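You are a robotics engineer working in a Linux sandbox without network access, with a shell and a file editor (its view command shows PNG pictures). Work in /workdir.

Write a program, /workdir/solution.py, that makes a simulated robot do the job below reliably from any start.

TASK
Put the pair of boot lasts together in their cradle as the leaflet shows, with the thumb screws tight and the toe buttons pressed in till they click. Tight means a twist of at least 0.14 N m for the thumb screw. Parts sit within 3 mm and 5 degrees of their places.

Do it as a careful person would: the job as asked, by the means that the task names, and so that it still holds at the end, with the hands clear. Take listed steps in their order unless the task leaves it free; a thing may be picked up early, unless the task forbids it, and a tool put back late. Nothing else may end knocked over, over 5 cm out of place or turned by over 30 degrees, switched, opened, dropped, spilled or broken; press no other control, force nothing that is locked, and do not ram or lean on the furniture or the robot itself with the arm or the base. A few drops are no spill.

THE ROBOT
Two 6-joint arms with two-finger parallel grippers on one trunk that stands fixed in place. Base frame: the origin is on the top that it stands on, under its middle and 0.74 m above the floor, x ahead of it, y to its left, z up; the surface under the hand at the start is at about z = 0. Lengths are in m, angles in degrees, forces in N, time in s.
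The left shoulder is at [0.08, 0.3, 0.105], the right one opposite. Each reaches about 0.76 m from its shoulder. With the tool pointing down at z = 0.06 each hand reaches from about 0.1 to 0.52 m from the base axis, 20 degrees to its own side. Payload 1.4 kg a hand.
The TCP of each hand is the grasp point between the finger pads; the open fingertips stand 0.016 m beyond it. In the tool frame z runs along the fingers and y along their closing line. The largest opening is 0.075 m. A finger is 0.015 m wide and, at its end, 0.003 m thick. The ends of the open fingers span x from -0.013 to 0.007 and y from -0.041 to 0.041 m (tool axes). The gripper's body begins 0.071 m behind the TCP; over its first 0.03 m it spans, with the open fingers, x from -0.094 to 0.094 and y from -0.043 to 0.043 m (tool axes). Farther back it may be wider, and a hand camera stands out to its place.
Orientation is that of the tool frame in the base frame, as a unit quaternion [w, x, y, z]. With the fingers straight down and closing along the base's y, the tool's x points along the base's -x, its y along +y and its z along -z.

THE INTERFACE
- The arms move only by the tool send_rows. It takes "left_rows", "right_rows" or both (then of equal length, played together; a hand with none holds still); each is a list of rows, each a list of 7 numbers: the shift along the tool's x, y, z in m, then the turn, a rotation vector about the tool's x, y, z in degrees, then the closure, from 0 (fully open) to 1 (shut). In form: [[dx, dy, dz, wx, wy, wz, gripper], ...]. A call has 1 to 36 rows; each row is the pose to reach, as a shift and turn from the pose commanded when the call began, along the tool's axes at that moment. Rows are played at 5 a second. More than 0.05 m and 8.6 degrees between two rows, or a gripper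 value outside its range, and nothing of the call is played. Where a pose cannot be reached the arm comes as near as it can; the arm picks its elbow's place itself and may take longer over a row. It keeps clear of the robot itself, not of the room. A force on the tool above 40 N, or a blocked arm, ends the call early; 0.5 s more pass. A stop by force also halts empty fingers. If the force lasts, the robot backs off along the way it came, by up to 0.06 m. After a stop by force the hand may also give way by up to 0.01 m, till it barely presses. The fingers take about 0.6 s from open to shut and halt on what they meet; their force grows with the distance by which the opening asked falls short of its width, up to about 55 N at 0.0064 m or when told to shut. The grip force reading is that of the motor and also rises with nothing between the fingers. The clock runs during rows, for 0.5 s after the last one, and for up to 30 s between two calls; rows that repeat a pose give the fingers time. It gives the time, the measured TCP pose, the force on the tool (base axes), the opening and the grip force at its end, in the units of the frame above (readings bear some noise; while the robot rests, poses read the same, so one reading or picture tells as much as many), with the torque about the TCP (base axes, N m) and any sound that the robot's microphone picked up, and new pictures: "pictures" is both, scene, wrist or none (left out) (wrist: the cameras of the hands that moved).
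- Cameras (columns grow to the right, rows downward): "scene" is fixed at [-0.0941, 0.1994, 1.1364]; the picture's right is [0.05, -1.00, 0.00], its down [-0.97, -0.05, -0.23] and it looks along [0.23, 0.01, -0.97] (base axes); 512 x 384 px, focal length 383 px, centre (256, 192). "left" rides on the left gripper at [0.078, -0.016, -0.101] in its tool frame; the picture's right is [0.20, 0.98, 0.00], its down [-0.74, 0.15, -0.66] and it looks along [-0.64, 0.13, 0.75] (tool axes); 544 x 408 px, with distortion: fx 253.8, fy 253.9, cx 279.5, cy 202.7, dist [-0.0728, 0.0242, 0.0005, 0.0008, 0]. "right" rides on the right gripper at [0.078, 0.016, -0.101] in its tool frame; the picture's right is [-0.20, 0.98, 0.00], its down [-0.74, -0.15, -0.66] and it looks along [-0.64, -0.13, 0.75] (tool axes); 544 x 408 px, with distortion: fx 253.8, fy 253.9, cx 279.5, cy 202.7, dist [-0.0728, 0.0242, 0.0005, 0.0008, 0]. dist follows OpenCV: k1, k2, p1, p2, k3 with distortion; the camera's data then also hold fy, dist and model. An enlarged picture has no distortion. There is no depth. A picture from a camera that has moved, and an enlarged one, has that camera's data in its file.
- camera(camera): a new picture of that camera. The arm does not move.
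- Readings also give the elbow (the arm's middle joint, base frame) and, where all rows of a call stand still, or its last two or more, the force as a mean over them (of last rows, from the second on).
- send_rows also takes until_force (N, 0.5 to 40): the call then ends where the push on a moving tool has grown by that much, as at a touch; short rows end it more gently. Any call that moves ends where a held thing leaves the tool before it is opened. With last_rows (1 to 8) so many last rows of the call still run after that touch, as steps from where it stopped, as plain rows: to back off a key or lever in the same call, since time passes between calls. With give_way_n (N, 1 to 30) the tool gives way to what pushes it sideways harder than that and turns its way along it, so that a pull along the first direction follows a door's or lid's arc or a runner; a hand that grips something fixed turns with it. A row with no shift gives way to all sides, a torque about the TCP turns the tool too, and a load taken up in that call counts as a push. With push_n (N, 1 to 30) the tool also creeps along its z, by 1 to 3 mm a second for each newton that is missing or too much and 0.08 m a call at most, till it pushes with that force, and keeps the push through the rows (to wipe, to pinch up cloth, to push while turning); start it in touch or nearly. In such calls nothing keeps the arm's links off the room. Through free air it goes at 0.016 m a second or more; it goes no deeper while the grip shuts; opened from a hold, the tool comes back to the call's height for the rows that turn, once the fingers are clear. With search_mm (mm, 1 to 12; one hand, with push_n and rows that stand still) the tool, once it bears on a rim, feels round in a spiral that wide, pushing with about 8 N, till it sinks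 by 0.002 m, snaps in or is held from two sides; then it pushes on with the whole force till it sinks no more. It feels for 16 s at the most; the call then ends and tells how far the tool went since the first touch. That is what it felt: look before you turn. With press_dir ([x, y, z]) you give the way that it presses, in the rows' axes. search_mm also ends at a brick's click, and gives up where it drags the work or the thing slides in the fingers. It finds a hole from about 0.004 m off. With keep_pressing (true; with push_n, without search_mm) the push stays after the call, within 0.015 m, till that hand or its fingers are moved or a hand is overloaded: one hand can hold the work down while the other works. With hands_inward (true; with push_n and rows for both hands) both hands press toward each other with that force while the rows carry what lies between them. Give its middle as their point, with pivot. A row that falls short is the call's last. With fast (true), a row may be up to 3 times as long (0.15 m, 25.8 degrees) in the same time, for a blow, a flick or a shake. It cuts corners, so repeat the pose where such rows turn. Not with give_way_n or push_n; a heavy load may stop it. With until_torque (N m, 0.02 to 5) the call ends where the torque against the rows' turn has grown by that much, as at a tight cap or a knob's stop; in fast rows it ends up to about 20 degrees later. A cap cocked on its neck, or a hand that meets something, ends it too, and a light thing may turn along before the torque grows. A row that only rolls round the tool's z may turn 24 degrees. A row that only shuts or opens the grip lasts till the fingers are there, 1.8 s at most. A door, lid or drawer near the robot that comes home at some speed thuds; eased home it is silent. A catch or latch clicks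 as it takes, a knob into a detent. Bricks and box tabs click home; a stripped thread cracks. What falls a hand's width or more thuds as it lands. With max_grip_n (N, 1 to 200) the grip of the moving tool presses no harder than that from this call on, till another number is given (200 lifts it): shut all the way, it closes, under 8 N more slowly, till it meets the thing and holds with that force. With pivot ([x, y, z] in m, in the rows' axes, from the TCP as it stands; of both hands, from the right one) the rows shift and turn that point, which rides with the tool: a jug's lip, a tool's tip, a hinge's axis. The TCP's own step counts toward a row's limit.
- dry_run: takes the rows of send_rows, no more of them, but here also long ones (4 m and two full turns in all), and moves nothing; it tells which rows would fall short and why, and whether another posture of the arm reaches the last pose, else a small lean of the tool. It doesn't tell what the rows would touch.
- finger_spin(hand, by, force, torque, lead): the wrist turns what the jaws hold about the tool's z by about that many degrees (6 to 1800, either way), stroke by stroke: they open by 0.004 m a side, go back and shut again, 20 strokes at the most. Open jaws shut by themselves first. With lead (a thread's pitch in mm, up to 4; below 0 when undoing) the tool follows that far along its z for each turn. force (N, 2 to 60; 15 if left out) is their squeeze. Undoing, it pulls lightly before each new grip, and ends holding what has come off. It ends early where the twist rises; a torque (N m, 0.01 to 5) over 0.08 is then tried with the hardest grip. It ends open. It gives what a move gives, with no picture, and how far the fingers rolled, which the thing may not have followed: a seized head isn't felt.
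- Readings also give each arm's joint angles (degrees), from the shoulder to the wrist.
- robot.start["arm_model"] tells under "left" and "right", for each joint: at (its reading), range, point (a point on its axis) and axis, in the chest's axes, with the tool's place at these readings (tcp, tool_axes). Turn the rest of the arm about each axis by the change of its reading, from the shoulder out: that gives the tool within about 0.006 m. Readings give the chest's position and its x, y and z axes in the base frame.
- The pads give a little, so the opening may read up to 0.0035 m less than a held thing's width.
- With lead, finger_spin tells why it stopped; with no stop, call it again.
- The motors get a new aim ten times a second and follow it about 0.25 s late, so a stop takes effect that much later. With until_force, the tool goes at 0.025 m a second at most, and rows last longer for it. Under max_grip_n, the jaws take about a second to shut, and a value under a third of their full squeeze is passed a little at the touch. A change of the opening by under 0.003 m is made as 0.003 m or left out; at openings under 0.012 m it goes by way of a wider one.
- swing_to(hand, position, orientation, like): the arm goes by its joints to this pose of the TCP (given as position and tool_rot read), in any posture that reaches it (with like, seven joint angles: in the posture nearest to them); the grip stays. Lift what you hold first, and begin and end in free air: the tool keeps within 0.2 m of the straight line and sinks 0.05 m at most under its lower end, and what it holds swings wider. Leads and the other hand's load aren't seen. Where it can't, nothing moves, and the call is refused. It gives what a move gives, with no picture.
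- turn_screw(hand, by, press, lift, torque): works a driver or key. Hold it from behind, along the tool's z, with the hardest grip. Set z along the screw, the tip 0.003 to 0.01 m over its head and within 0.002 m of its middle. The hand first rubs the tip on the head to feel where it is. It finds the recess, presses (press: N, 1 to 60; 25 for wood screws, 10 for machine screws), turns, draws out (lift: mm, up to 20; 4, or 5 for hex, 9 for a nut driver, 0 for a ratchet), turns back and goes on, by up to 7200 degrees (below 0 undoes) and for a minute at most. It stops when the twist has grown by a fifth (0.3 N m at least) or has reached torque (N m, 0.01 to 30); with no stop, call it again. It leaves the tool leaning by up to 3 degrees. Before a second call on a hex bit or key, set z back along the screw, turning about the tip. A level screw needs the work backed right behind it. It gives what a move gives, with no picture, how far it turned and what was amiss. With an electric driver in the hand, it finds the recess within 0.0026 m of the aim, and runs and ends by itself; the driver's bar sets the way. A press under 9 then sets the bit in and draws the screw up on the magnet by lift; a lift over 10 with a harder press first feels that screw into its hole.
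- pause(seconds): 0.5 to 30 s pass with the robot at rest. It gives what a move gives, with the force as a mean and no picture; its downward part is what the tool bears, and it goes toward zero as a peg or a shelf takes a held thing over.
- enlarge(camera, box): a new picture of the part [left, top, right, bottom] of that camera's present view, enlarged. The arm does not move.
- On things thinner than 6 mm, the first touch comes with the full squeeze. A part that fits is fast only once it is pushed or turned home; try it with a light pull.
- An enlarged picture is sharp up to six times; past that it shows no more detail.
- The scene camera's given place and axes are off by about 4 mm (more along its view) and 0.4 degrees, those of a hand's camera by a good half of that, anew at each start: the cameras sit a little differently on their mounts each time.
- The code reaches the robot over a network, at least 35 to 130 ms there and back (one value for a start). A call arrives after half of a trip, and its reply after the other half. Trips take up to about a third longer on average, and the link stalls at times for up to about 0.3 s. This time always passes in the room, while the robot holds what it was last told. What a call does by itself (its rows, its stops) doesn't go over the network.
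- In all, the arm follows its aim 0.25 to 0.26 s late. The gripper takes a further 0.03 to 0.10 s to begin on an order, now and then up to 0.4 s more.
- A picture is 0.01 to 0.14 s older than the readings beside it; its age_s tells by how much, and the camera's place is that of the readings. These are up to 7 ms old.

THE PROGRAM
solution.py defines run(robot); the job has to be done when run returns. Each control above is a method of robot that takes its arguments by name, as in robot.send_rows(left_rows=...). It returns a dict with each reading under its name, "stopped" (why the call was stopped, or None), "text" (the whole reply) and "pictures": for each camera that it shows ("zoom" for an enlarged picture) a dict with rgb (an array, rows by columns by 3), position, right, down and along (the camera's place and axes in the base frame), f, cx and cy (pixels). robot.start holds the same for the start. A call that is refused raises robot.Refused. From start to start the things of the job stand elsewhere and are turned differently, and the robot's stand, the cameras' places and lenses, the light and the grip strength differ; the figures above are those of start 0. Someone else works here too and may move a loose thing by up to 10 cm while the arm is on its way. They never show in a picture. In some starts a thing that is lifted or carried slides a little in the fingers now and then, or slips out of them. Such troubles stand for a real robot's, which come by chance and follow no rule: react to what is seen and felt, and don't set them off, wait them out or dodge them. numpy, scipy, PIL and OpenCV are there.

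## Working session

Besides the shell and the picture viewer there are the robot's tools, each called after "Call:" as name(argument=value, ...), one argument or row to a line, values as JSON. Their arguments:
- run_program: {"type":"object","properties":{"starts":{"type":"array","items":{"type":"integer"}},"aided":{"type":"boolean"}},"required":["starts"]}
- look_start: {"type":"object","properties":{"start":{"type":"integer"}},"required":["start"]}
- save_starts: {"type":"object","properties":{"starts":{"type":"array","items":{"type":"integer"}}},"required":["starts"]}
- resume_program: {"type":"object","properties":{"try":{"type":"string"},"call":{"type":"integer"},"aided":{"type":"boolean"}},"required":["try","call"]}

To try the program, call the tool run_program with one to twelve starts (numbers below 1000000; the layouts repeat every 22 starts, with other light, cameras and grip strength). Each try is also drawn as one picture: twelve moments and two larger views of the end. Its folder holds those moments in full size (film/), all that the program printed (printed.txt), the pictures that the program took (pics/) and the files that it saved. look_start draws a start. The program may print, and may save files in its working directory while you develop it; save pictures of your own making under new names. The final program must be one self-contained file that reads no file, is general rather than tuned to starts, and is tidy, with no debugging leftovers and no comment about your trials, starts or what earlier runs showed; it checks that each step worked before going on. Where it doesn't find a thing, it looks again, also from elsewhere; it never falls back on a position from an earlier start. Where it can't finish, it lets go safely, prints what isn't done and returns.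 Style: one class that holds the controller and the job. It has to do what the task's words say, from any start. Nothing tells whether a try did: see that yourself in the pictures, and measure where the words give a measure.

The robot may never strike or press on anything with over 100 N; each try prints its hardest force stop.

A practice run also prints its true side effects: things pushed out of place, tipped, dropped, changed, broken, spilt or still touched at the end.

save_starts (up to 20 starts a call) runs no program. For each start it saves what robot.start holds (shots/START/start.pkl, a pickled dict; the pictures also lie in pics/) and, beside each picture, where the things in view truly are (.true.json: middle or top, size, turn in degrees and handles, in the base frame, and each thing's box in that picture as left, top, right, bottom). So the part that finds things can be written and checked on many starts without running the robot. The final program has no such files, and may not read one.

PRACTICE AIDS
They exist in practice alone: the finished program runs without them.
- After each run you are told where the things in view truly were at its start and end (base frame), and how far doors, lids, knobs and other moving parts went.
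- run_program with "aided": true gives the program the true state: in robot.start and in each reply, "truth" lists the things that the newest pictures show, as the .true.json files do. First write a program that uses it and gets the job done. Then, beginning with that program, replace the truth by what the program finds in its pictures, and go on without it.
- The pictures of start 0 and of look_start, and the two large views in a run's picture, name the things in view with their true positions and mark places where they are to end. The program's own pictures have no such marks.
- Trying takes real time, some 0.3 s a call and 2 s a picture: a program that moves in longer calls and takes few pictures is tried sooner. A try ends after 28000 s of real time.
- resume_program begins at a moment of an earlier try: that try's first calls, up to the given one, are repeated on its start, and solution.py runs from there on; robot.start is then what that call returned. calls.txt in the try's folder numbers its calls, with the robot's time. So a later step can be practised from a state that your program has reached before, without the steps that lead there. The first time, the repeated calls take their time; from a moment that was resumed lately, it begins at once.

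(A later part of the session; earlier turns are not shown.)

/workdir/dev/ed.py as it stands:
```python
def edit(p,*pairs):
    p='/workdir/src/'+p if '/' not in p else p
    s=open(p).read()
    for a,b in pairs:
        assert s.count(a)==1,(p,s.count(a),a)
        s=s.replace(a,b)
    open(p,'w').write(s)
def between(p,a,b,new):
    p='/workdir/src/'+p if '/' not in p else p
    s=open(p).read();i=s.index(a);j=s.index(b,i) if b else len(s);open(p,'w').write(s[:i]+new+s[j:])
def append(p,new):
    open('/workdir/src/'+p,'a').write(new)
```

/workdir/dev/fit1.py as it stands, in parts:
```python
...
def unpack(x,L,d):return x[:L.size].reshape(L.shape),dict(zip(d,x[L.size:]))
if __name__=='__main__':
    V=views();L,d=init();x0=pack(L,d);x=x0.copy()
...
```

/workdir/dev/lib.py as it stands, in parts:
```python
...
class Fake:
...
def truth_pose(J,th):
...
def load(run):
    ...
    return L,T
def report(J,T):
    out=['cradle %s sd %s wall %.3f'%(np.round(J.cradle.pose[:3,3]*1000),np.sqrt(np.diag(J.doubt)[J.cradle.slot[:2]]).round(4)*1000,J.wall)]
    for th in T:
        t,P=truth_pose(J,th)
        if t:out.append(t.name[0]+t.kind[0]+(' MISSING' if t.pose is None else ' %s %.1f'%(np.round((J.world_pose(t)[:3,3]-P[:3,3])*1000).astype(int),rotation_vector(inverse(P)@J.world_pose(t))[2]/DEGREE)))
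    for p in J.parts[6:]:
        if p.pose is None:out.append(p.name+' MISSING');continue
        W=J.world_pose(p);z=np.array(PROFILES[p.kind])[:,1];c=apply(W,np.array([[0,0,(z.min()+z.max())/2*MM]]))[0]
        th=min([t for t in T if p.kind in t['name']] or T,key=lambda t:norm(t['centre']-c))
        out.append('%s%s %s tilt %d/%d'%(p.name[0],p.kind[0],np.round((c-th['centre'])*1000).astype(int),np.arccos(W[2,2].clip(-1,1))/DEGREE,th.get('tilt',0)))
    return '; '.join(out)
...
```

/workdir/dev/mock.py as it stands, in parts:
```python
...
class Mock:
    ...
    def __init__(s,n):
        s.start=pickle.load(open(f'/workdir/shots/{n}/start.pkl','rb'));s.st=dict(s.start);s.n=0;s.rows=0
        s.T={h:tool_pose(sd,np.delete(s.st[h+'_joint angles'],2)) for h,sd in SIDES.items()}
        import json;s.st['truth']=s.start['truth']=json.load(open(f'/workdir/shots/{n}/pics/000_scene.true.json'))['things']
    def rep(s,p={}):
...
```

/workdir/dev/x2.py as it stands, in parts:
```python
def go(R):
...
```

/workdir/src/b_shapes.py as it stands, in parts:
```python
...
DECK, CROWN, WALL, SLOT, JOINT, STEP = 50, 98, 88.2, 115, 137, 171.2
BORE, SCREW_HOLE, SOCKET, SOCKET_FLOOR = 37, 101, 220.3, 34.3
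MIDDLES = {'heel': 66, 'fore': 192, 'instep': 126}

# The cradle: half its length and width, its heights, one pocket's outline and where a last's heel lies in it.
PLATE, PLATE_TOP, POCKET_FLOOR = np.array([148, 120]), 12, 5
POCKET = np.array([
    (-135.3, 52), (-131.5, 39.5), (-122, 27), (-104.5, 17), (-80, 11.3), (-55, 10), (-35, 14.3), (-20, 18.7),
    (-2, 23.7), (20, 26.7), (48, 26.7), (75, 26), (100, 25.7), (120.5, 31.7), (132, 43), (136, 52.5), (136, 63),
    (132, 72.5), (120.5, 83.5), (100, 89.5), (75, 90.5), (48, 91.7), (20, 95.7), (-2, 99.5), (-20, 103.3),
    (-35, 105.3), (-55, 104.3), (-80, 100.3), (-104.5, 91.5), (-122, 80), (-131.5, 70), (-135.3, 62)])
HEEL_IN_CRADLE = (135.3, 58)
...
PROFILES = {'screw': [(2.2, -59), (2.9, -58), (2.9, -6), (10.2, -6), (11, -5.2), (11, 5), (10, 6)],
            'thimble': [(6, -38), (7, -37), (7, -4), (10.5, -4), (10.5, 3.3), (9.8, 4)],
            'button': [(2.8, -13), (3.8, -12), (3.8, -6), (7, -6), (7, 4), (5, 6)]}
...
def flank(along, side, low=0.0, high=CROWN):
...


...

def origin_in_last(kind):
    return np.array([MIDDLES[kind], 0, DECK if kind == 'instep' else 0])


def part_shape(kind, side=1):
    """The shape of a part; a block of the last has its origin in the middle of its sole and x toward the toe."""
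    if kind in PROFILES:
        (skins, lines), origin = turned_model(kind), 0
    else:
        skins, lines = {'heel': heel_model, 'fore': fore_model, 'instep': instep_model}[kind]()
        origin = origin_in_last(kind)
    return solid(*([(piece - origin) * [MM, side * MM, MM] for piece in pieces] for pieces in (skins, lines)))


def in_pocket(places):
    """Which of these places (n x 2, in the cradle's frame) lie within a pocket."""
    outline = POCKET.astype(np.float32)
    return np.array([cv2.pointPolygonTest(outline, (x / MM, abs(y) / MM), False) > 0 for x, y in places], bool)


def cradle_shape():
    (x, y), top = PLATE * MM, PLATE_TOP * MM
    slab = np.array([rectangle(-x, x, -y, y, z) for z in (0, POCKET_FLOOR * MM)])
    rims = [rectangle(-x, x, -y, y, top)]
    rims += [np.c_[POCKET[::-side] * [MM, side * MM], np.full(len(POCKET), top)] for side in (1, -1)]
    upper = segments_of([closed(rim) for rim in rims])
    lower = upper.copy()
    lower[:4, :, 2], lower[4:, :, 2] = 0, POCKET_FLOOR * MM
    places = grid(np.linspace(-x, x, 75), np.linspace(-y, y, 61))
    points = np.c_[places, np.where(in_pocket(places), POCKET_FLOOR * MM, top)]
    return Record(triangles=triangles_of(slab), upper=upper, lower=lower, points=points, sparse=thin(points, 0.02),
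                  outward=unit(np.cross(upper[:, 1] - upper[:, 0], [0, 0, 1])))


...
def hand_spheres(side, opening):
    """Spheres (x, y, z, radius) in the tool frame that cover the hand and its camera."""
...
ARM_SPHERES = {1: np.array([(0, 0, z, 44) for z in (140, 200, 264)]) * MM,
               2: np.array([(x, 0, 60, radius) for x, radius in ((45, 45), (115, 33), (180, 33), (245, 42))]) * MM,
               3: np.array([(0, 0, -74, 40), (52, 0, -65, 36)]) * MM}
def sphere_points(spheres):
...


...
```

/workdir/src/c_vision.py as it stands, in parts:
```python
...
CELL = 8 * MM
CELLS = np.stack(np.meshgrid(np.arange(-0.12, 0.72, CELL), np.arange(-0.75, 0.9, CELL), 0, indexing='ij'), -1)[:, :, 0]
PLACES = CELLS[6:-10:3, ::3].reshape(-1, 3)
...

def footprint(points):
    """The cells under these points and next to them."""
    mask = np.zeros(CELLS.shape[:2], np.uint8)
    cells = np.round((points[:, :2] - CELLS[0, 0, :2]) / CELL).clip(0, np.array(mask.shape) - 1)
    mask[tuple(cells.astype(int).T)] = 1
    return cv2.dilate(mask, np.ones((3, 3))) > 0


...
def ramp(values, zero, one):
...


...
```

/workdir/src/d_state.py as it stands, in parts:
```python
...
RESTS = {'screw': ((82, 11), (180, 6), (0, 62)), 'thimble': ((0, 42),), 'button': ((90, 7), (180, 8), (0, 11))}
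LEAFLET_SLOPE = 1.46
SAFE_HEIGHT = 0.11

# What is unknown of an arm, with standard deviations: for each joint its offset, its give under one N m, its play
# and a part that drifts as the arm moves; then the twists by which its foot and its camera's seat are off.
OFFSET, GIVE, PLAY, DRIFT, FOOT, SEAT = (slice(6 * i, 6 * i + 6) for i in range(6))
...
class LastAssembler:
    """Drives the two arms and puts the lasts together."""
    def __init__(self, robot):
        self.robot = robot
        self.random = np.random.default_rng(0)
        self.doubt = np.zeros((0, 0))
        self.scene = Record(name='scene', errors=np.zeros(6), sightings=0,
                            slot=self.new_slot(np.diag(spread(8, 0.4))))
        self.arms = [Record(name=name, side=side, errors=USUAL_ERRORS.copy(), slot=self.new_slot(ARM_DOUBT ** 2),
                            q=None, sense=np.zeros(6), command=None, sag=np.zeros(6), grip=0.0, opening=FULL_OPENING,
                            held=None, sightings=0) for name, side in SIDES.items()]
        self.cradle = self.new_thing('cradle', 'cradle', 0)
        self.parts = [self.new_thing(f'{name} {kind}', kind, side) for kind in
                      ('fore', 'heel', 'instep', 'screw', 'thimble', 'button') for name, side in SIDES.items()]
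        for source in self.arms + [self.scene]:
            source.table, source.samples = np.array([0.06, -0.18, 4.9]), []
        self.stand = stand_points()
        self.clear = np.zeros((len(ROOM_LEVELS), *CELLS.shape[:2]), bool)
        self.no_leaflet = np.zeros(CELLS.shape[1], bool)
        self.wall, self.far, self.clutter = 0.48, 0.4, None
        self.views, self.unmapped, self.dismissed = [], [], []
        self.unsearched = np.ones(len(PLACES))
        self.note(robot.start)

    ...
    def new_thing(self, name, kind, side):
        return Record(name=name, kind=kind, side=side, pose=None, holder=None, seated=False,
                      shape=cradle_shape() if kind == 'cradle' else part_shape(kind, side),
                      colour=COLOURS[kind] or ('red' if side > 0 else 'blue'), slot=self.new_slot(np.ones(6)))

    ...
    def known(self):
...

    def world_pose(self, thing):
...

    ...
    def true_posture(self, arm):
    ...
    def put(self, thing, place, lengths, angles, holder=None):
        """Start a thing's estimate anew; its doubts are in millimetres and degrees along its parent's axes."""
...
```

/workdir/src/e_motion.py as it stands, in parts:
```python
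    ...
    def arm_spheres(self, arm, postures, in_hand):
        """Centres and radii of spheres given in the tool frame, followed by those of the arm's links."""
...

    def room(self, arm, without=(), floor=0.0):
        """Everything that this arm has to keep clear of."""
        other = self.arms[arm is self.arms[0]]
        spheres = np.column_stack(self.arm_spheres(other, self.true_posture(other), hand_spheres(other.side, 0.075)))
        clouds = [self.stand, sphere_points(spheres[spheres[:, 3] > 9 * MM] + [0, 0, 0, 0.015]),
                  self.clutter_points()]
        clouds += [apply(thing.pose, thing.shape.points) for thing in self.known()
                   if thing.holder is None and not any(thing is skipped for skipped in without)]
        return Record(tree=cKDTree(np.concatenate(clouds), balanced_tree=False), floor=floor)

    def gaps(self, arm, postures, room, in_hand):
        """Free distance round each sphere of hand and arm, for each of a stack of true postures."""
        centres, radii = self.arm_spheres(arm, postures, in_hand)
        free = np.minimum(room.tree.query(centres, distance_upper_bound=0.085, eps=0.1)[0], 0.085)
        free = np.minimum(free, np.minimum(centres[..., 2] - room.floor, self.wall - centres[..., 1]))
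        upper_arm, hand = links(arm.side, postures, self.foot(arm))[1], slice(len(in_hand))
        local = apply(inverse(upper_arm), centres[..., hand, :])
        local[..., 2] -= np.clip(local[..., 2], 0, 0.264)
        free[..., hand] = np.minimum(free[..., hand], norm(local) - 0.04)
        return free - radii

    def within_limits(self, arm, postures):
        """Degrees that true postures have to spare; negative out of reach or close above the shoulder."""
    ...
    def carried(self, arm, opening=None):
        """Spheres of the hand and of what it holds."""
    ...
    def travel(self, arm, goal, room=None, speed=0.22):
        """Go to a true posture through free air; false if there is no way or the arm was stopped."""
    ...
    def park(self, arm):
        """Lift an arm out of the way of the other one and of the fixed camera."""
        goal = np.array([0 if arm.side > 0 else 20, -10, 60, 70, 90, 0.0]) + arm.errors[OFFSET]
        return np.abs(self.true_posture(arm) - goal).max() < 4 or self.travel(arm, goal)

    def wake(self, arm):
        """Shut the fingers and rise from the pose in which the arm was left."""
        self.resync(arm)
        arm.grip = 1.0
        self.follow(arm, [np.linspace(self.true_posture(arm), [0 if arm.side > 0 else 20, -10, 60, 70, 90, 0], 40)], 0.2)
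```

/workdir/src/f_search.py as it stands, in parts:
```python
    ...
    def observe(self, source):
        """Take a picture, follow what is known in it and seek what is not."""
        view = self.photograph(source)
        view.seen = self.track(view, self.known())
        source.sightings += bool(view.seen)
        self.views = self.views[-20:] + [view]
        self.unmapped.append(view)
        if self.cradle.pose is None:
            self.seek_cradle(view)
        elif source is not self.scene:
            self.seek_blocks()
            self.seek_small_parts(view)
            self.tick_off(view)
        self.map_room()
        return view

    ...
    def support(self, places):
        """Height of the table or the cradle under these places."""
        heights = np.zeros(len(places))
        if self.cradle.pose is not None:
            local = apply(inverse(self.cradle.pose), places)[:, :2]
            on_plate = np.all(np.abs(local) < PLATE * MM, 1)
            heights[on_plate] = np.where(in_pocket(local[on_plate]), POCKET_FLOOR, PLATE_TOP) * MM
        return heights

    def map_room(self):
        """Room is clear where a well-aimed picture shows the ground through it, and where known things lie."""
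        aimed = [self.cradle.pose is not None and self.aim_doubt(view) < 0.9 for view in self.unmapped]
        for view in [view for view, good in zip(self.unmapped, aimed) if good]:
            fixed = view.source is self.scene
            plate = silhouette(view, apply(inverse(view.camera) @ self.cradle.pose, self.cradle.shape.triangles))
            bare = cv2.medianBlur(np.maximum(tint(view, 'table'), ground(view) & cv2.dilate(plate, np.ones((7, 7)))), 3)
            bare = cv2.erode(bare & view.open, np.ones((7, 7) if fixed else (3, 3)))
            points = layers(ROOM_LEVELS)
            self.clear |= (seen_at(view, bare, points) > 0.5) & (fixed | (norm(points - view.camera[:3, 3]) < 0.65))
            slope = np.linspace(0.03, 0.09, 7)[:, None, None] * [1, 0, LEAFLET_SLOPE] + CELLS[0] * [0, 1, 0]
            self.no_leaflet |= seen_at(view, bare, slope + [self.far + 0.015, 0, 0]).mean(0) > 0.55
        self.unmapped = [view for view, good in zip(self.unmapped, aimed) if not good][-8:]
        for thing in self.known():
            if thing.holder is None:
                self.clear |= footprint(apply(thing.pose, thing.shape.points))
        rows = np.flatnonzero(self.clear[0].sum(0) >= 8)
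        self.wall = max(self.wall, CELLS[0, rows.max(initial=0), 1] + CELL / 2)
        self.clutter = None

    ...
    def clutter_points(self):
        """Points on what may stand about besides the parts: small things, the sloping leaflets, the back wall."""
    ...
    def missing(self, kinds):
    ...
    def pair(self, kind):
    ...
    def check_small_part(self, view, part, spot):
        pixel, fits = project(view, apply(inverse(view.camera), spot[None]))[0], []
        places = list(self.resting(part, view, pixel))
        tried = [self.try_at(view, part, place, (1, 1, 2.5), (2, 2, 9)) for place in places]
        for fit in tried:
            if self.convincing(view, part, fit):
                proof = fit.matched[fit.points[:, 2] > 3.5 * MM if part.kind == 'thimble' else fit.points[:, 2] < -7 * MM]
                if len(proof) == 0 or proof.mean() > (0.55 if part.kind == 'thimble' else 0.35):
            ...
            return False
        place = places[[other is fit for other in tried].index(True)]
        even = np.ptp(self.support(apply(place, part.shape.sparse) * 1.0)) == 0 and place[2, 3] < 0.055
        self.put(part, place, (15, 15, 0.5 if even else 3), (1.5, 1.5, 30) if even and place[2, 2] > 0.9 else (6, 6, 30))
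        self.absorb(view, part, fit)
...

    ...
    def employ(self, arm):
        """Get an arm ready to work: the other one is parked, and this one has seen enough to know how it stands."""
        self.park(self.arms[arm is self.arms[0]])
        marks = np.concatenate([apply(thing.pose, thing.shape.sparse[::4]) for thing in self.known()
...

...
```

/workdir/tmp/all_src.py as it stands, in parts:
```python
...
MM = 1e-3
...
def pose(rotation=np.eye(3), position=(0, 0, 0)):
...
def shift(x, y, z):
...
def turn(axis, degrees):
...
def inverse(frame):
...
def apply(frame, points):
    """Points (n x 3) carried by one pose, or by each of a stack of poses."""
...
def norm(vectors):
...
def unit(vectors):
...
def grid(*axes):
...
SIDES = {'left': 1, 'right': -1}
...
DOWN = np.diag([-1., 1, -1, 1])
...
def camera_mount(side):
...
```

```bash
cd /workdir/dev; cat > e.py <<'E'
from ed import *
edit('b_shapes.py',
("""MIDDLES = {'heel': 66, 'fore': 192, 'instep': 126}
""","""
# Where each part's origin lies in the finished last.
ORIGINS = {'fore': (192, 0, 0), 'heel': (66, 0, 0), 'instep': (126, 0, DECK), 'screw': (SCREW_HOLE, 0, CROWN + 6),
           'thimble': (BORE, 0, CROWN + 4), 'button': (SOCKET, 0, SOCKET_FLOOR + 6)}
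BLOCKS = ('fore', 'heel', 'instep')
"""),
("""def origin_in_last(kind):
    return np.array([MIDDLES[kind], 0, DECK if kind == 'instep' else 0])


""",""),
("origin = origin_in_last(kind)","origin = ORIGINS[kind]"),
("""def in_pocket(places):
    \"\"\"Which of these places (n x 2, in the cradle's frame) lie within a pocket.\"\"\"
    outline = POCKET.astype(np.float32)
    return np.array([cv2.pointPolygonTest(outline, (x / MM, abs(y) / MM), False) > 0 for x, y in places], bool)
""","""def cradle_relief():
    \"\"\"Heights of the cradle's half, millimetre by millimetre, with a border of table.\"\"\"
    relief = np.full((PLATE[1] + 2, 2 * PLATE[0] + 3), PLATE_TOP, np.uint8)
    relief[-1] = relief[:, [0, -1]] = 0
    return cv2.fillPoly(relief, [np.int32(np.round(POCKET + [PLATE[0] + 1, 0]))], POCKET_FLOOR) * MM


RELIEF = cradle_relief()


def cradle_heights(places):
    \"\"\"Height of the cradle or the table at places given in the cradle's frame.\"\"\"
    rows, columns = np.abs(places[..., 1]) / MM + 0.5, places[..., 0] / MM + PLATE[0] + 1.5
    return RELIEF[np.minimum(rows.astype(int), len(RELIEF) - 1), columns.astype(int).clip(0, RELIEF.shape[1] - 1)]
"""),
("points = np.c_[places, np.where(in_pocket(places), POCKET_FLOOR * MM, top)]","points = np.c_[places, cradle_heights(places)]"))
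between('f_search.py',"        heights = np.zeros(len(places))\n","\n    def map_room","""        if self.cradle.pose is None:
            return np.zeros(places.shape[:-1])
        return cradle_heights(apply(inverse(self.cradle.pose), places))
""")
import glob
for f in glob.glob('/workdir/src/*.py')+['/workdir/dev/lib.py']:
    s=open(f).read().replace('MIDDLES','BLOCKS');open(f,'w').write(s)
edit('f_search.py',("(1.5, 1.5, 30) if even and place[2, 2] > 0.9 else (6, 6, 30))","(1, 1, 30) if even else (6, 6, 30))"),
("apply(place, part.shape.sparse) * 1.0)","apply(place, part.shape.points))"))
edit('c_vision.py',("""def footprint(points):
    \"\"\"The cells under these points and next to them.\"\"\"
    mask = np.zeros(CELLS.shape[:2], np.uint8)
    cells = np.round((points[:, :2] - CELLS[0, 0, :2]) / CELL).clip(0, np.array(mask.shape) - 1)
    mask[tuple(cells.astype(int).T)] = 1
""","""def cells_under(points):
    cells = np.round((points[..., :2] - CELLS[0, 0, :2]) / CELL).clip(0, np.array(CELLS.shape[:2]) - 1)
    return tuple(np.moveaxis(cells.astype(int), -1, 0))


def footprint(points):
    \"\"\"The cells under these points and next to them.\"\"\"
    mask = np.zeros(CELLS.shape[:2], np.uint8)
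    mask[cells_under(points)] = 1
"""))
edit('e_motion.py',("""    def room(self, arm, without=(), floor=0.0):
        \"\"\"Everything that this arm has to keep clear of.\"\"\"
        other = self.arms[arm is self.arms[0]]
        spheres = np.column_stack(self.arm_spheres(other, self.true_posture(other), hand_spheres(other.side, 0.075)))
        clouds = [self.stand, sphere_points(spheres[spheres[:, 3] > 9 * MM] + [0, 0, 0, 0.015]),
                  self.clutter_points()]
        clouds += [apply(thing.pose, thing.shape.points) for thing in self.known()
                   if thing.holder is None and not any(thing is skipped for skipped in without)]
        return Record(tree=cKDTree(np.concatenate(clouds), balanced_tree=False), floor=floor)
""","""    def other(self, arm):
        return self.arms[arm is self.arms[0]]

    def standing_points(self, without=None):
        \"\"\"Points on the robot's stand and on the known things that no hand holds.\"\"\"
        return np.concatenate([self.stand] + [apply(thing.pose, thing.shape.points) for thing in self.known()
                                              if thing.holder is None and thing is not without])

    def room(self, arm=None, without=None, floor=0.0):
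        \"\"\"Everything to keep clear of; for a given arm that includes the other one.\"\"\"
        clouds = [self.standing_points(without), self.clutter_points()]
        if arm is not None:
            other = self.other(arm)
            spheres = np.column_stack(self.arm_spheres(other, self.true_posture(other), self.carried(other)))
            clouds.append(sphere_points(spheres[spheres[:, 3] > 9 * MM] + [0, 0, 0, 0.015]))
        return Record(tree=cKDTree(np.concatenate(clouds), balanced_tree=False), floor=floor)
"""),
("""        free = np.minimum(free, np.minimum(centres[..., 2] - room.floor, self.wall - centres[..., 1]))
""","""        free = np.minimum(free, centres[..., 2] - np.maximum(room.floor, self.support(centres)))
        free = np.minimum(free, self.wall - centres[..., 1])
"""),
("""        goal = np.array([0 if arm.side > 0 else 20, -10, 60, 70, 90, 0.0]) + arm.errors[OFFSET]
        return np.abs(self.true_posture(arm) - goal).max() < 4 or self.travel(arm, goal)
""","""        return np.abs(self.true_posture(arm) - PARKED[arm.name]).max() < 8 or self.travel(arm, PARKED[arm.name])
"""),
("[0 if arm.side > 0 else 20, -10, 60, 70, 90, 0], 40)]","PARKED[arm.name], 40)]"))
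edit('f_search.py',("self.park(self.arms[arm is self.arms[0]])","self.park(self.other(arm))\n        self.busy = arm"))
edit('d_state.py',("SAFE_HEIGHT = 0.11\n","""SAFE_HEIGHT = 0.11
PARKED = {'left': np.array([0., -10, 60, 70, 90, 0]), 'right': np.array([20., -10, 60, 70, 90, 0])}
"""),
("""        self.cradle = self.new_thing('cradle', 'cradle', 0)
        self.parts = [self.new_thing(f'{name} {kind}', kind, side) for kind in
                      ('fore', 'heel', 'instep', 'screw', 'thimble', 'button') for name, side in SIDES.items()]
""","""        self.busy = self.arms[0]
        self.cradle = self.new_thing('cradle', 'cradle', 0)
        self.parts = [self.new_thing(f'{name} {kind}', kind, side) for kind in ORIGINS for name, side in SIDES.items()]
        for part in self.parts:
            part.grasps, part.dislikes = grasps_of(part)
"""),
("holder=None, seated=False,","holder=None, seated=False, done=False,"))
open('/workdir/src/c_wgrasp.py','w').write('''

# ------------------------------------------------------------------------------------------ grasps and fits

# For each kind of part, in millimetres: the width that the fingers feel, their opening on the way in and out, how
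# far back along the fingers the hand is clear, and the height at which the part lies when it is set down.
# 'by' and 'toward' name a thing and a distance from the heel: these give the seat its place and its heading.
# 'approach' leads, in the seat's frame, to where the part is aimed; 'stages' lead on to where it is let go.
HANDLING = {
    'fore': Record(width=26, opening=42, back=55, height=0, by=('cradle', 220), toward=('cradle', 126),
                   approach=((-1, 0, 45), (-1, 0, 11)), stages=((-1, 0, 3), (1.5, 0, -2))),
    'heel': Record(width=54, opening=75, back=75, height=0, by=('fore', 126), toward=('cradle', 20),
                   approach=((0, 0, 78), (0, 0, 53)), stages=((0, 0, 43), (0, 0, 28), (0, 0, 11), (0, 0, -2))),
    'instep': Record(width=54, opening=72, back=55, height=0, by=('fore', 153), toward=('heel', SCREW_HOLE),
                     approach=((12, 0, 58), (6, 0, 17), (1, 0, 15)), stages=((-1, 0, 13), (-0.5, 0, 5), (0, 0, -2))),
    'screw': Record(width=22, opening=34, back=45, height=11.5, by=('instep', SCREW_HOLE), toward=('instep', 0),
                    approach=((0, 0, 80), (0, 0, 57)), stages=((0, 0, 47), (0, 0, 36), (0, 0, 24))),
    'thimble': Record(width=21, opening=33, back=45, height=38, by=('heel', BORE), toward=('heel', 0),
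                      approach=((0, 0, 60), (0, 0, 38)), stages=((0, 0, 28), (0, 0, 16), (0, 0, 4))),
    'button': Record(width=14, opening=24, back=45, height=7, by=('fore', SOCKET), toward=('fore', 0),
                     approach=((0, 0, 40), (0, 0, 13)), stages=((0, 0, 4),))}
LIFT = 45

# Where the blocks are pinched (distance from the heel, height), and where on the pads a turned part is held
# (tool x and z); each with how much it is disliked.
PINCHES = {'fore': ((117, 19, 0), (117, 27, 0.6), (117, 34, 1.5)), 'heel': ((70, 48, 0), (70, 62, 0.7), (70, 78, 1.5)),
           'instep': ((112, 66, 0), (112, 76, 1))}
PAD_SPOTS = ((0, 7, 0), (0, 10, 0.3), (1, 12, 0.8), (3, 13, 1.5))


def grasps_of(part):
    """Tool poses in a part's frame that keep the open hand clear of it, and how much each is disliked."""
    if part.kind in PROFILES:
        found = [(DOWN @ turn(Y, tilt) @ shift(-x * MM, 0, -z * MM), dislike)
                 for tilt in np.arange(-180, 180, 7.5) for x, z, dislike in PAD_SPOTS]
    else:
        found = []
        for along, height, dislike in PINCHES[part.kind]:
            middle = np.mean([flank(along, side, height - 8)[0, 1] for side in (1, -1)]) * (part.kind != 'fore')
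            contact = shift(*np.subtract((along, middle * part.side, height), ORIGINS[part.kind]) * MM)
            found += [(contact @ turn(Z, heading) @ DOWN @ turn(Y, tilt) @ shift(0, 0, -8 * MM),
                       dislike + (tilt / 30) ** 2) for heading in (0, 180) for tilt in np.arange(-60, 46, 7.5)]
    grasps, dislikes = map(np.array, zip(*found))
    spheres = hand_spheres(0, HANDLING[part.kind].opening * MM)
    centres = apply(grasps[:, None] @ shift(0, 0, np.arange(0, -0.05, -0.01)), spheres[:, :3])
    clear = (cKDTree(part.shape.points).query(centres)[0] - spheres[:, 3]).min((1, 2)) > 2.5 * MM
    return grasps[clear], dislikes[clear]


def spins_of(part, places):
    """For each place of a part, the poses that it can't be told from and that the fingers may meet."""
    if part.kind in BLOCKS:
        return places[:, None]
    level_pads = np.degrees(np.arctan2(places[:, 2, 1], places[:, 2, 0]))
    return places[:, None] @ turn(Z, level_pads[:, None] + np.arange(0, 360, 15 if abs(places[0, 2, 2]) > 0.7 else 180))


def blindness(part, grasps):
    """How badly the hand's camera would show where a held screw's tip is."""
    sideways = np.degrees(np.arccos(unit(apply(grasps, camera_mount(1)[None, :3, 3])[:, 0])[:, 2]))
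    return 4 * (part.kind == 'screw') * (ramp(sideways, 27, 12) + ramp(sideways, 65, 90))
''')
open('/workdir/src/g_plan.py','w').write('''
    # ------------------------------------------------------------------------------- planning

    def last_frame(self, kind, side):
        """The frame of a last as its seated block of that kind has it, or else as the cradle has it."""
        for part in self.pair(kind):
            if part.side == side and part.seated:
                return part.pose @ shift(*np.negative(ORIGINS[kind]) * MM)
        return self.cradle.pose @ shift(*np.r_[HEEL_IN_CRADLE, POCKET_FLOOR] * [MM, -side * MM, MM]) @ turn(Z, 180)

    def seat(self, part):
        """Where a part belongs, given how the parts before it lie."""
        handling = HANDLING[part.kind]
        place, mark = (apply(self.last_frame(kind, part.side), np.array([[along * MM, 0, 0]]))[0]
                       for kind, along in (handling.by, handling.toward))
        heading = turn(Z, np.degrees(np.arctan2(place[1] - mark[1], place[0] - mark[0])))
        return shift(*place) @ heading @ shift(*np.subtract(ORIGINS[part.kind], (handling.by[1], 0, 0)) * MM)

    def stance_costs(self, arm, room, tools, opening, back, rise):
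        """How awkward it is to have the tool at each pose, back from it and above it; infinite if it can't be."""
        flat = tools.reshape(-1, 4, 4)
        live = np.flatnonzero(flat[:, 2, 2] < -0.2)
        ways = [flat[live], flat[live] @ shift(0, 0, -back * MM), shift(0, 0, rise * MM) @ flat[live]]
        postures = self.postures(arm, np.stack(ways, 1))
        spare = self.within_limits(arm, postures).min(1)
        live, postures, spare = live[spare > 3], postures[spare > 3], spare[spare > 3]
        spheres = hand_spheres(arm.side, opening * MM)
        needed = 0.7 * MM + 0.035 * np.r_[norm(spheres[:, :3] - [0, 0, 0.012]), [0.35] * sum(map(len, ARM_SPHERES.values()))]
        slack = np.full(len(live), np.inf)
        for k in range(len(ways)):
            open_still = slack > 0
            slack[open_still] = np.minimum(
                slack[open_still], (self.gaps(arm, postures[open_still, k], room, spheres) - needed).min(1))
        costs = np.full(len(flat), np.inf)
        costs[live] = np.where(slack > 0, 1.5 * np.exp(-abs(slack) / 0.003) + 2 * np.exp((3 - spare) / 5), np.inf)
        return costs.reshape(tools.shape[:-2])

    def grasp_costs(self, arm, room, part, places, grasps, rise=LIFT):
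        """The cost of each grasp with a part at each place and in each of its spins (places x spins x grasps)."""
        handling = HANDLING[part.kind]
        tools = spins_of(part, places)[:, :, None] @ grasps
        return self.stance_costs(arm, room, tools, handling.opening, handling.back, rise) + 0.6 * (1 + tools[..., 2, 2])

    def seating_costs(self, arm, room, part, grasps):
        """The cost of each grasp with a part let go at its seat, in each of its spins (spins x grasps)."""
        handling = HANDLING[part.kind]
        low = max(handling.stages[-1][2], 0)
        return self.grasp_costs(arm, room, part, (self.seat(part) @ shift(0, 0, low * MM))[None], grasps,
                                handling.approach[0][2] - low)[0] + blindness(part, grasps)

    def spare_places(self, part):
        """Poses in which a part may be set down on clear table, and how cramped each is."""
        free = self.clear[0] & ~footprint(self.standing_points(part))
        free = cv2.distanceTransform(free.astype(np.uint8), cv2.DIST_L2, 3) * CELL
        spots = PLACES[(free[cells_under(PLACES)] > 0.03) & (PLACES[:, 0] < 0.5)]
        tilt = RESTS[part.kind][0][0] if part.kind in RESTS else 0
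        yaws = turn(Z, [0] if part.kind == 'thimble' else np.arange(0, 360, 15))
        places = (pose(position=spots + [0, 0, HANDLING[part.kind].height * MM])[:, None] @ yaws).reshape(-1, 4, 4)
        places = self.random.permutation(places)[:8000] @ turn(Y, tilt)
        margins = free[cells_under(apply(places, part.shape.sparse))].min(1)
        chosen = np.flatnonzero(margins > 0.015)[:120 if part.kind == 'thimble' else 1200]
        return places[chosen], 2 * np.exp((0.015 - margins[chosen]) / 0.02) + norm(
            places[chosen, :2, 3] - self.world_pose(part)[:2, 3])

    def plan(self, part, aside=False):
        """The next move of a part: an arm, a grasp, and a place to set it down, or none if it goes to its seat.

        A part that no grasp can take straight to its seat is set down where one can. Gives None if it can't be had.
        """
        room, options, moves = self.room(without=part), [], []
        for arm in self.arms:
            picks = self.grasp_costs(arm, room, part, part.pose[None], part.grasps)[0]
            extra = part.dislikes + 0.7 * (arm is not self.busy)
            option = Record(arm=arm, pick=picks.min(0) + extra, extra=extra,
                            seat=self.seating_costs(arm, room, part, part.grasps).min(0),
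                            grasps=spins_of(part, part.pose[None])[0, picks.argmin(0)] @ part.grasps)
            best = np.argmin(option.pick + option.seat)
            options.append(option)
            if not aside:
                moves.append(Record(cost=(option.pick + option.seat)[best], arm=arm, grasp=option.grasps[best], place=None))
        if min([move.cost for move in moves], default=np.inf) > 6:
            moves += self.detours(part, room, options)
        move = min(moves, key=lambda move: move.cost, default=None)
        return move if move and np.isfinite(move.cost) else None

    def detours(self, part, room, options):
        """For each arm the best move that sets a part down, counting in the move that will then seat it."""
        places, cramped = self.spare_places(part)
        if len(places) == 0:
            return []

        def through(arm, costs):
            cheapest = np.argsort(costs)[:14]
            cheapest = cheapest[np.isfinite(costs[cheapest])]
            table = np.full((len(places), len(costs)), np.inf)
            table[:, cheapest] = self.grasp_costs(arm, room, part, places, part.grasps[cheapest]).min(1)
            return table + costs

        onward = np.min([through(option.arm, option.seat + option.extra).min(1) for option in options], 0)
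        moves = []
        for option in options:
            costs = through(option.arm, option.pick) + (1 + cramped + np.minimum(onward, 30))[:, None]
            place, grasp = np.unravel_index(costs.argmin(), costs.shape)
            moves.append(Record(cost=costs.min(), arm=option.arm, grasp=option.grasps[grasp], place=places[place]))
        return moves
''')
E
python3 e.py; sed -i 's/^def report(J,T):/def report(J,T):/' lib.py; cat > t7.py <<'E'
"plan offline from true places"
from lib import *
import json
def world(n):
    st=pickle.load(open(f'/workdir/shots/{n}/start.pkl','rb'));J=LastAssembler(Fake(st));T=json.load(open(f'/workdir/shots/{n}/pics/000_scene.true.json'))['things']
    cy={0:.28,4:.28,8:.28,10:.28,11:.28,12:.28,13:.28,1:.38,6:.38,16:.38,18:.38,5:.33,15:.33,3:.23,2:.18,14:.18,7:.13,17:.08,19:.08,9:.03}[n]
    cx=.285 if n in(3,5,7,15) else .335
    J.put(J.cradle,shift(cx,cy,0),1,1);J.far=cx+.148;J.wall=cy+.41;J.clear[:,(CELLS[:,0,0]>-.03)&(CELLS[:,0,0]<.64)]=True;J.clear[:,:,CELLS[0,:,1]>J.wall]=False;J.clear[:,:,CELLS[0,:,1]<cy-.42]=False
    J.no_leaflet[:]=abs(CELLS[0,:,1]-cy)>.2
    for th in T:
        t,P=truth_pose(J,th)
        if t:J.put(t,P,1,1)
        else:
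            k=[k for k in PROFILES if k in th['name']]
            if k:
                p=J.missing(k)[0] if k[0]!='button' else J.pair('button')['blue' in th['name']]
                z=np.array(PROFILES[p.kind])[:,1];P=shift(*th['centre'])@turn(Z,J.random.uniform(0,360))@turn(Y,th.get('tilt',0))@shift(0,0,-(z.min()+z.max())/2*MM);J.put(p,P,1,1)
            elif 'tread' in th['name']:
                pts=apply(shift(*th['centre'])@turn(Z,th['yaw']),grid(np.linspace(-.5,.5,30)*th['size'][0],np.linspace(-.5,.5,30)*th['size'][1],[0]));J.clear[:2]&=~footprint(pts)
    for t in J.known():J.clear|=footprint(apply(t.pose,t.shape.points))
    return J
def tilt(T):return round(np.degrees(np.arctan2(T[2,0],-T[2,2])))
if __name__=='__main__':
  for n in eval(sys.argv[1]):
    J=world(n);out=[];t0=time.time()
    def do(p,aside=False):
        for k in range(3):
            m=J.plan(p,aside)
            if m is None:out.append(p.name+' NONE');break
            J.busy=m.arm
            out.append('%s%s:%s%.1f/%d%s'%(p.name[0],p.kind[0],m.arm.name[0],m.cost,tilt(p.pose@m.grasp),'' if m.place is None else '>'))
            if m.place is None:break
            p.pose=m.place
            if aside:return
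        if not aside:p.pose=J.seat(p);p.seated=True
    for p in J.known()[1:]:
        if p.kind in PROFILES and J.support(apply(p.pose,p.shape.points)).max()>0:do(p,True)
    for p in J.parts:
        if p.pose is not None:do(p)
        else:p.pose=J.seat(p);p.seated=True
    print(n,' '.join(out),round(time.time()-t0),flush=True)
E
export OMP_NUM_THREADS=1 OPENBLAS_NUM_THREADS=1; python3 t7.py '[11,0,9]'
```

```text
11 lt:l1.6/-15> rb:l8.3/90> lf:l3.2/-23 rf:l1.8/-23 lh:l0.4/-15 rh:l0.4/-15 li:l1.7/-30 ri:l0.8/-15 ls:l1.7/-94 rs:l4.7/-96 lt:l1.2/-23 rt:l1.2/-23 left button NONE rb:l33.6/90> rb:l33.5/90> rb:l33.5/90> 60
0 left screw NONE rt:l1.5/-15> lf:l2.1/-23 rf:l0.3/0 lh:l0.4/-15 rh:l0.4/-15 li:r4.5/-30> li:l1.4/-7 right instep NONE left screw NONE right screw NONE lt:l1.2/-23 rt:l1.2/-23 53
9 right screw NONE lt:l1.9/-15> lb:l34.9/68> lf:r1.1/-7 right fore NONE lh:r0.7/-23 rh:l1.2/-15 li:r1.7/-15 ri:l1.5/-15 ls:l1.8/-102 right screw NONE lt:l1.4/-38 rt:l1.3/-30 lb:l33.6/90> lb:l33.5/90> lb:l33.5/90> rb:l33.7/90> rb:l33.6/90> rb:l5.5/120 76
```

```bash
cd /workdir/dev; cat > e.py <<'E'
from ed import *
edit('g_plan.py',("grasps=spins_of(part, part.pose[None])[0, picks.argmin(0)] @ part.grasps)","grasps=spins[picks.argmin(0)] @ part.grasps)"),
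("        room, options, moves = self.room(without=part), [], []\n","        room, options, moves = self.room(without=part), [], []\n        spins = inverse(part.pose) @ spins_of(part, part.pose[None])[0]\n"))
E
python3 e.py; cat > t8.py <<'E'
from t7 import *
def why(J,arm,p,tools,back,rise,room):
    h=HANDLING[p.kind];sp=hand_spheres(arm.side,h.opening*MM)
    needed=.7*MM+.035*np.r_[norm(sp[:,:3]-[0,0,.012]),[.35]*9]
    for T in tools:
        if T[2,2]>-.2:continue
        q=J.postures(arm,np.stack([T,T@shift(0,0,-back*MM),shift(0,0,rise*MM)@T]));s=J.within_limits(arm,q)
        if s.min()<-15:continue
        g=(J.gaps(arm,np.nan_to_num(q),room,sp)-needed);k,i=np.unravel_index(g.argmin(),g.shape)
        print(arm.name[0],tilt(T),q[0].round(),'spare',s.round(),'slack %.1f'%(g.min()*1000),k,(sp[i]*1000).round() if i<len(sp) else 'link%d'%(i-len(sp)))
if __name__=='__main__':
    J=world(0);p=J.parts[5];why(J,J.arms[0],p,p.pose@p.grasps[p.dislikes-0<1.9][:30],55,45,J.room(without=p))
    J=world(9);p=J.parts[1];why(J,J.arms[0],p,p.pose@p.grasps[:24],55,45,J.room(without=p))
    J=world(11)
    for p in J.parts[:10]:
        if p.pose is not None:p.pose=J.seat(p);p.seated=True
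    p=J.parts[10];room=J.room(without=p)
    for a in J.arms[:1]:
        pk=J.grasp_costs(a,room,p,p.pose[None],p.grasps)[0].min(0);st=J.seating_costs(a,room,p,p.grasps).min(0)
        pl=J.spare_places(p)[0][:300];an=J.grasp_costs(a,room,p,pl,p.grasps).min((0,1))
        for g,x,y,z in zip(p.grasps,pk,st,an):
            if abs(tilt(g))<75 and abs(tilt(g))>25:print(tilt(g),(inverse(g)[:3,3]*1000).round()[[0,2]],'%.1f %.1f %.1f'%(x,y,z),end=' | ')
E
export OMP_NUM_THREADS=1 OPENBLAS_NUM_THREADS=1; python3 t8.py
```

```text
l 23 [-48.  58.  48.  71.  68.  98.] spare [17.  3.  6.] slack -81.2 1 link8
l 30 [-50.  58.  52.  67.  60.  96.] spare [21.  8. 11.] slack -96.9 1 link8
l 38 [-52.  59.  55.  64.  53.  94.] spare [24. 11. 15.] slack -110.9 1 link8
l -38 [-44.  58.  44.  70.  53. -76.] spare [18.  3.  4.] slack -65.4 1 link8
l 23 [-48.  58.  46.  73.  68.  98.] spare [15. -0.  2.] slack -81.0 1 link8
l -45 [ 51. -78. 164.  61. 123.  40.] spare [ -6. -13.  -6.] slack -102.0 0 link2
l -38 [ 35. -71. 162.  56. 110.  28.] spare [-1. -8. -1.] slack -122.0 1 link2
l 23 [  71.  -69.  164.   76.  111. -111.] spare [-8. -8. -8.] slack -130.9 0 link2
l 30 [102. -61. 167.  80. 119. -77.] spare [-8. -7. -8.] slack -123.4 0 link2
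l 38 [126. -45. 170.  78. 120. -49.] spare [-6. -2. -6.] slack -64.2 2 link2
l 45 [139. -25. 172.  69. 118. -32.] spare [-4.  5. -4.] slack -56.8 2 [ -44.    0. -120.   37.]
l -45 [ 51. -77. 162.  62. 123.  40.] spare [ -6. -14.  -6.] slack -101.2 0 link2
l -38 [ 35. -70. 160.  57. 110.  28.] spare [-1. -8. -1.] slack -120.5 1 link2
l 23 [  71.  -68.  162.   78.  111. -111.] spare [-8. -8. -8.] slack -130.0 0 link2
-68 [-0.  7.] inf inf inf | -68 [-0. 10.] inf inf inf | -68 [ 1. 12.] inf inf 1.2 | -68 [ 3. 13.] inf inf 1.1 | -60 [-0.  7.] inf inf inf | -60 [-0. 10.] inf inf inf | -60 [ 1. 12.] inf inf 1.3 | -60 [ 3. 13.] inf 2.5 1.4 | -53 [-0.  7.] inf inf inf | -53 [-0. 10.] inf inf inf | -53 [ 1. 12.] inf inf inf | -53 [ 3. 13.] inf 1.8 inf | -45 [0. 7.] inf inf inf | -45 [ 0. 10.] inf inf inf | -45 [ 1. 12.] inf inf inf | -45 [ 3. 13.] inf 1.5 inf | -38 [0. 7.] inf inf inf | -38 [ 0. 10.] inf inf inf | -38 [ 1. 12.] inf inf inf | -38 [ 3. 13.] inf 1.2 inf | -30 [0. 7.] inf inf inf | -30 [-0. 10.] inf inf inf | -30 [ 1. 12.] inf 1.5 inf | -30 [ 3. 13.] inf 1.1 inf | 30 [-0.  7.] inf inf inf | 30 [ 0. 10.] inf inf inf | 30 [ 1. 12.] inf 2.0 inf | 30 [ 3. 13.] inf inf inf | 38 [-0.  7.] inf inf inf | 38 [-0. 10.] inf inf inf | 38 [ 1. 12.] inf inf inf | 38 [ 3. 13.] inf inf inf | 45 [-0.  7.] inf inf inf | 45 [-0. 10.] inf inf inf | 45 [ 1. 12.] inf inf inf | 45 [ 3. 13.] inf inf 1.0 | 53 [0. 7.] inf inf inf | 53 [ 0. 10.] inf inf inf | 53 [ 1. 12.] inf inf inf | 53 [ 3. 13.] inf inf 1.0 | 60 [0. 7.] inf inf inf | 60 [ 0. 10.] inf inf inf | 60 [ 1. 12.] inf inf 1.6 | 60 [ 3. 13.] inf inf 0.9 | 68 [0. 7.] inf inf inf | 68 [ 0. 10.] inf inf inf | 68 [ 1. 12.] inf inf 1.4 | 68 [ 3. 13.] inf inf 0.8 | 
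```

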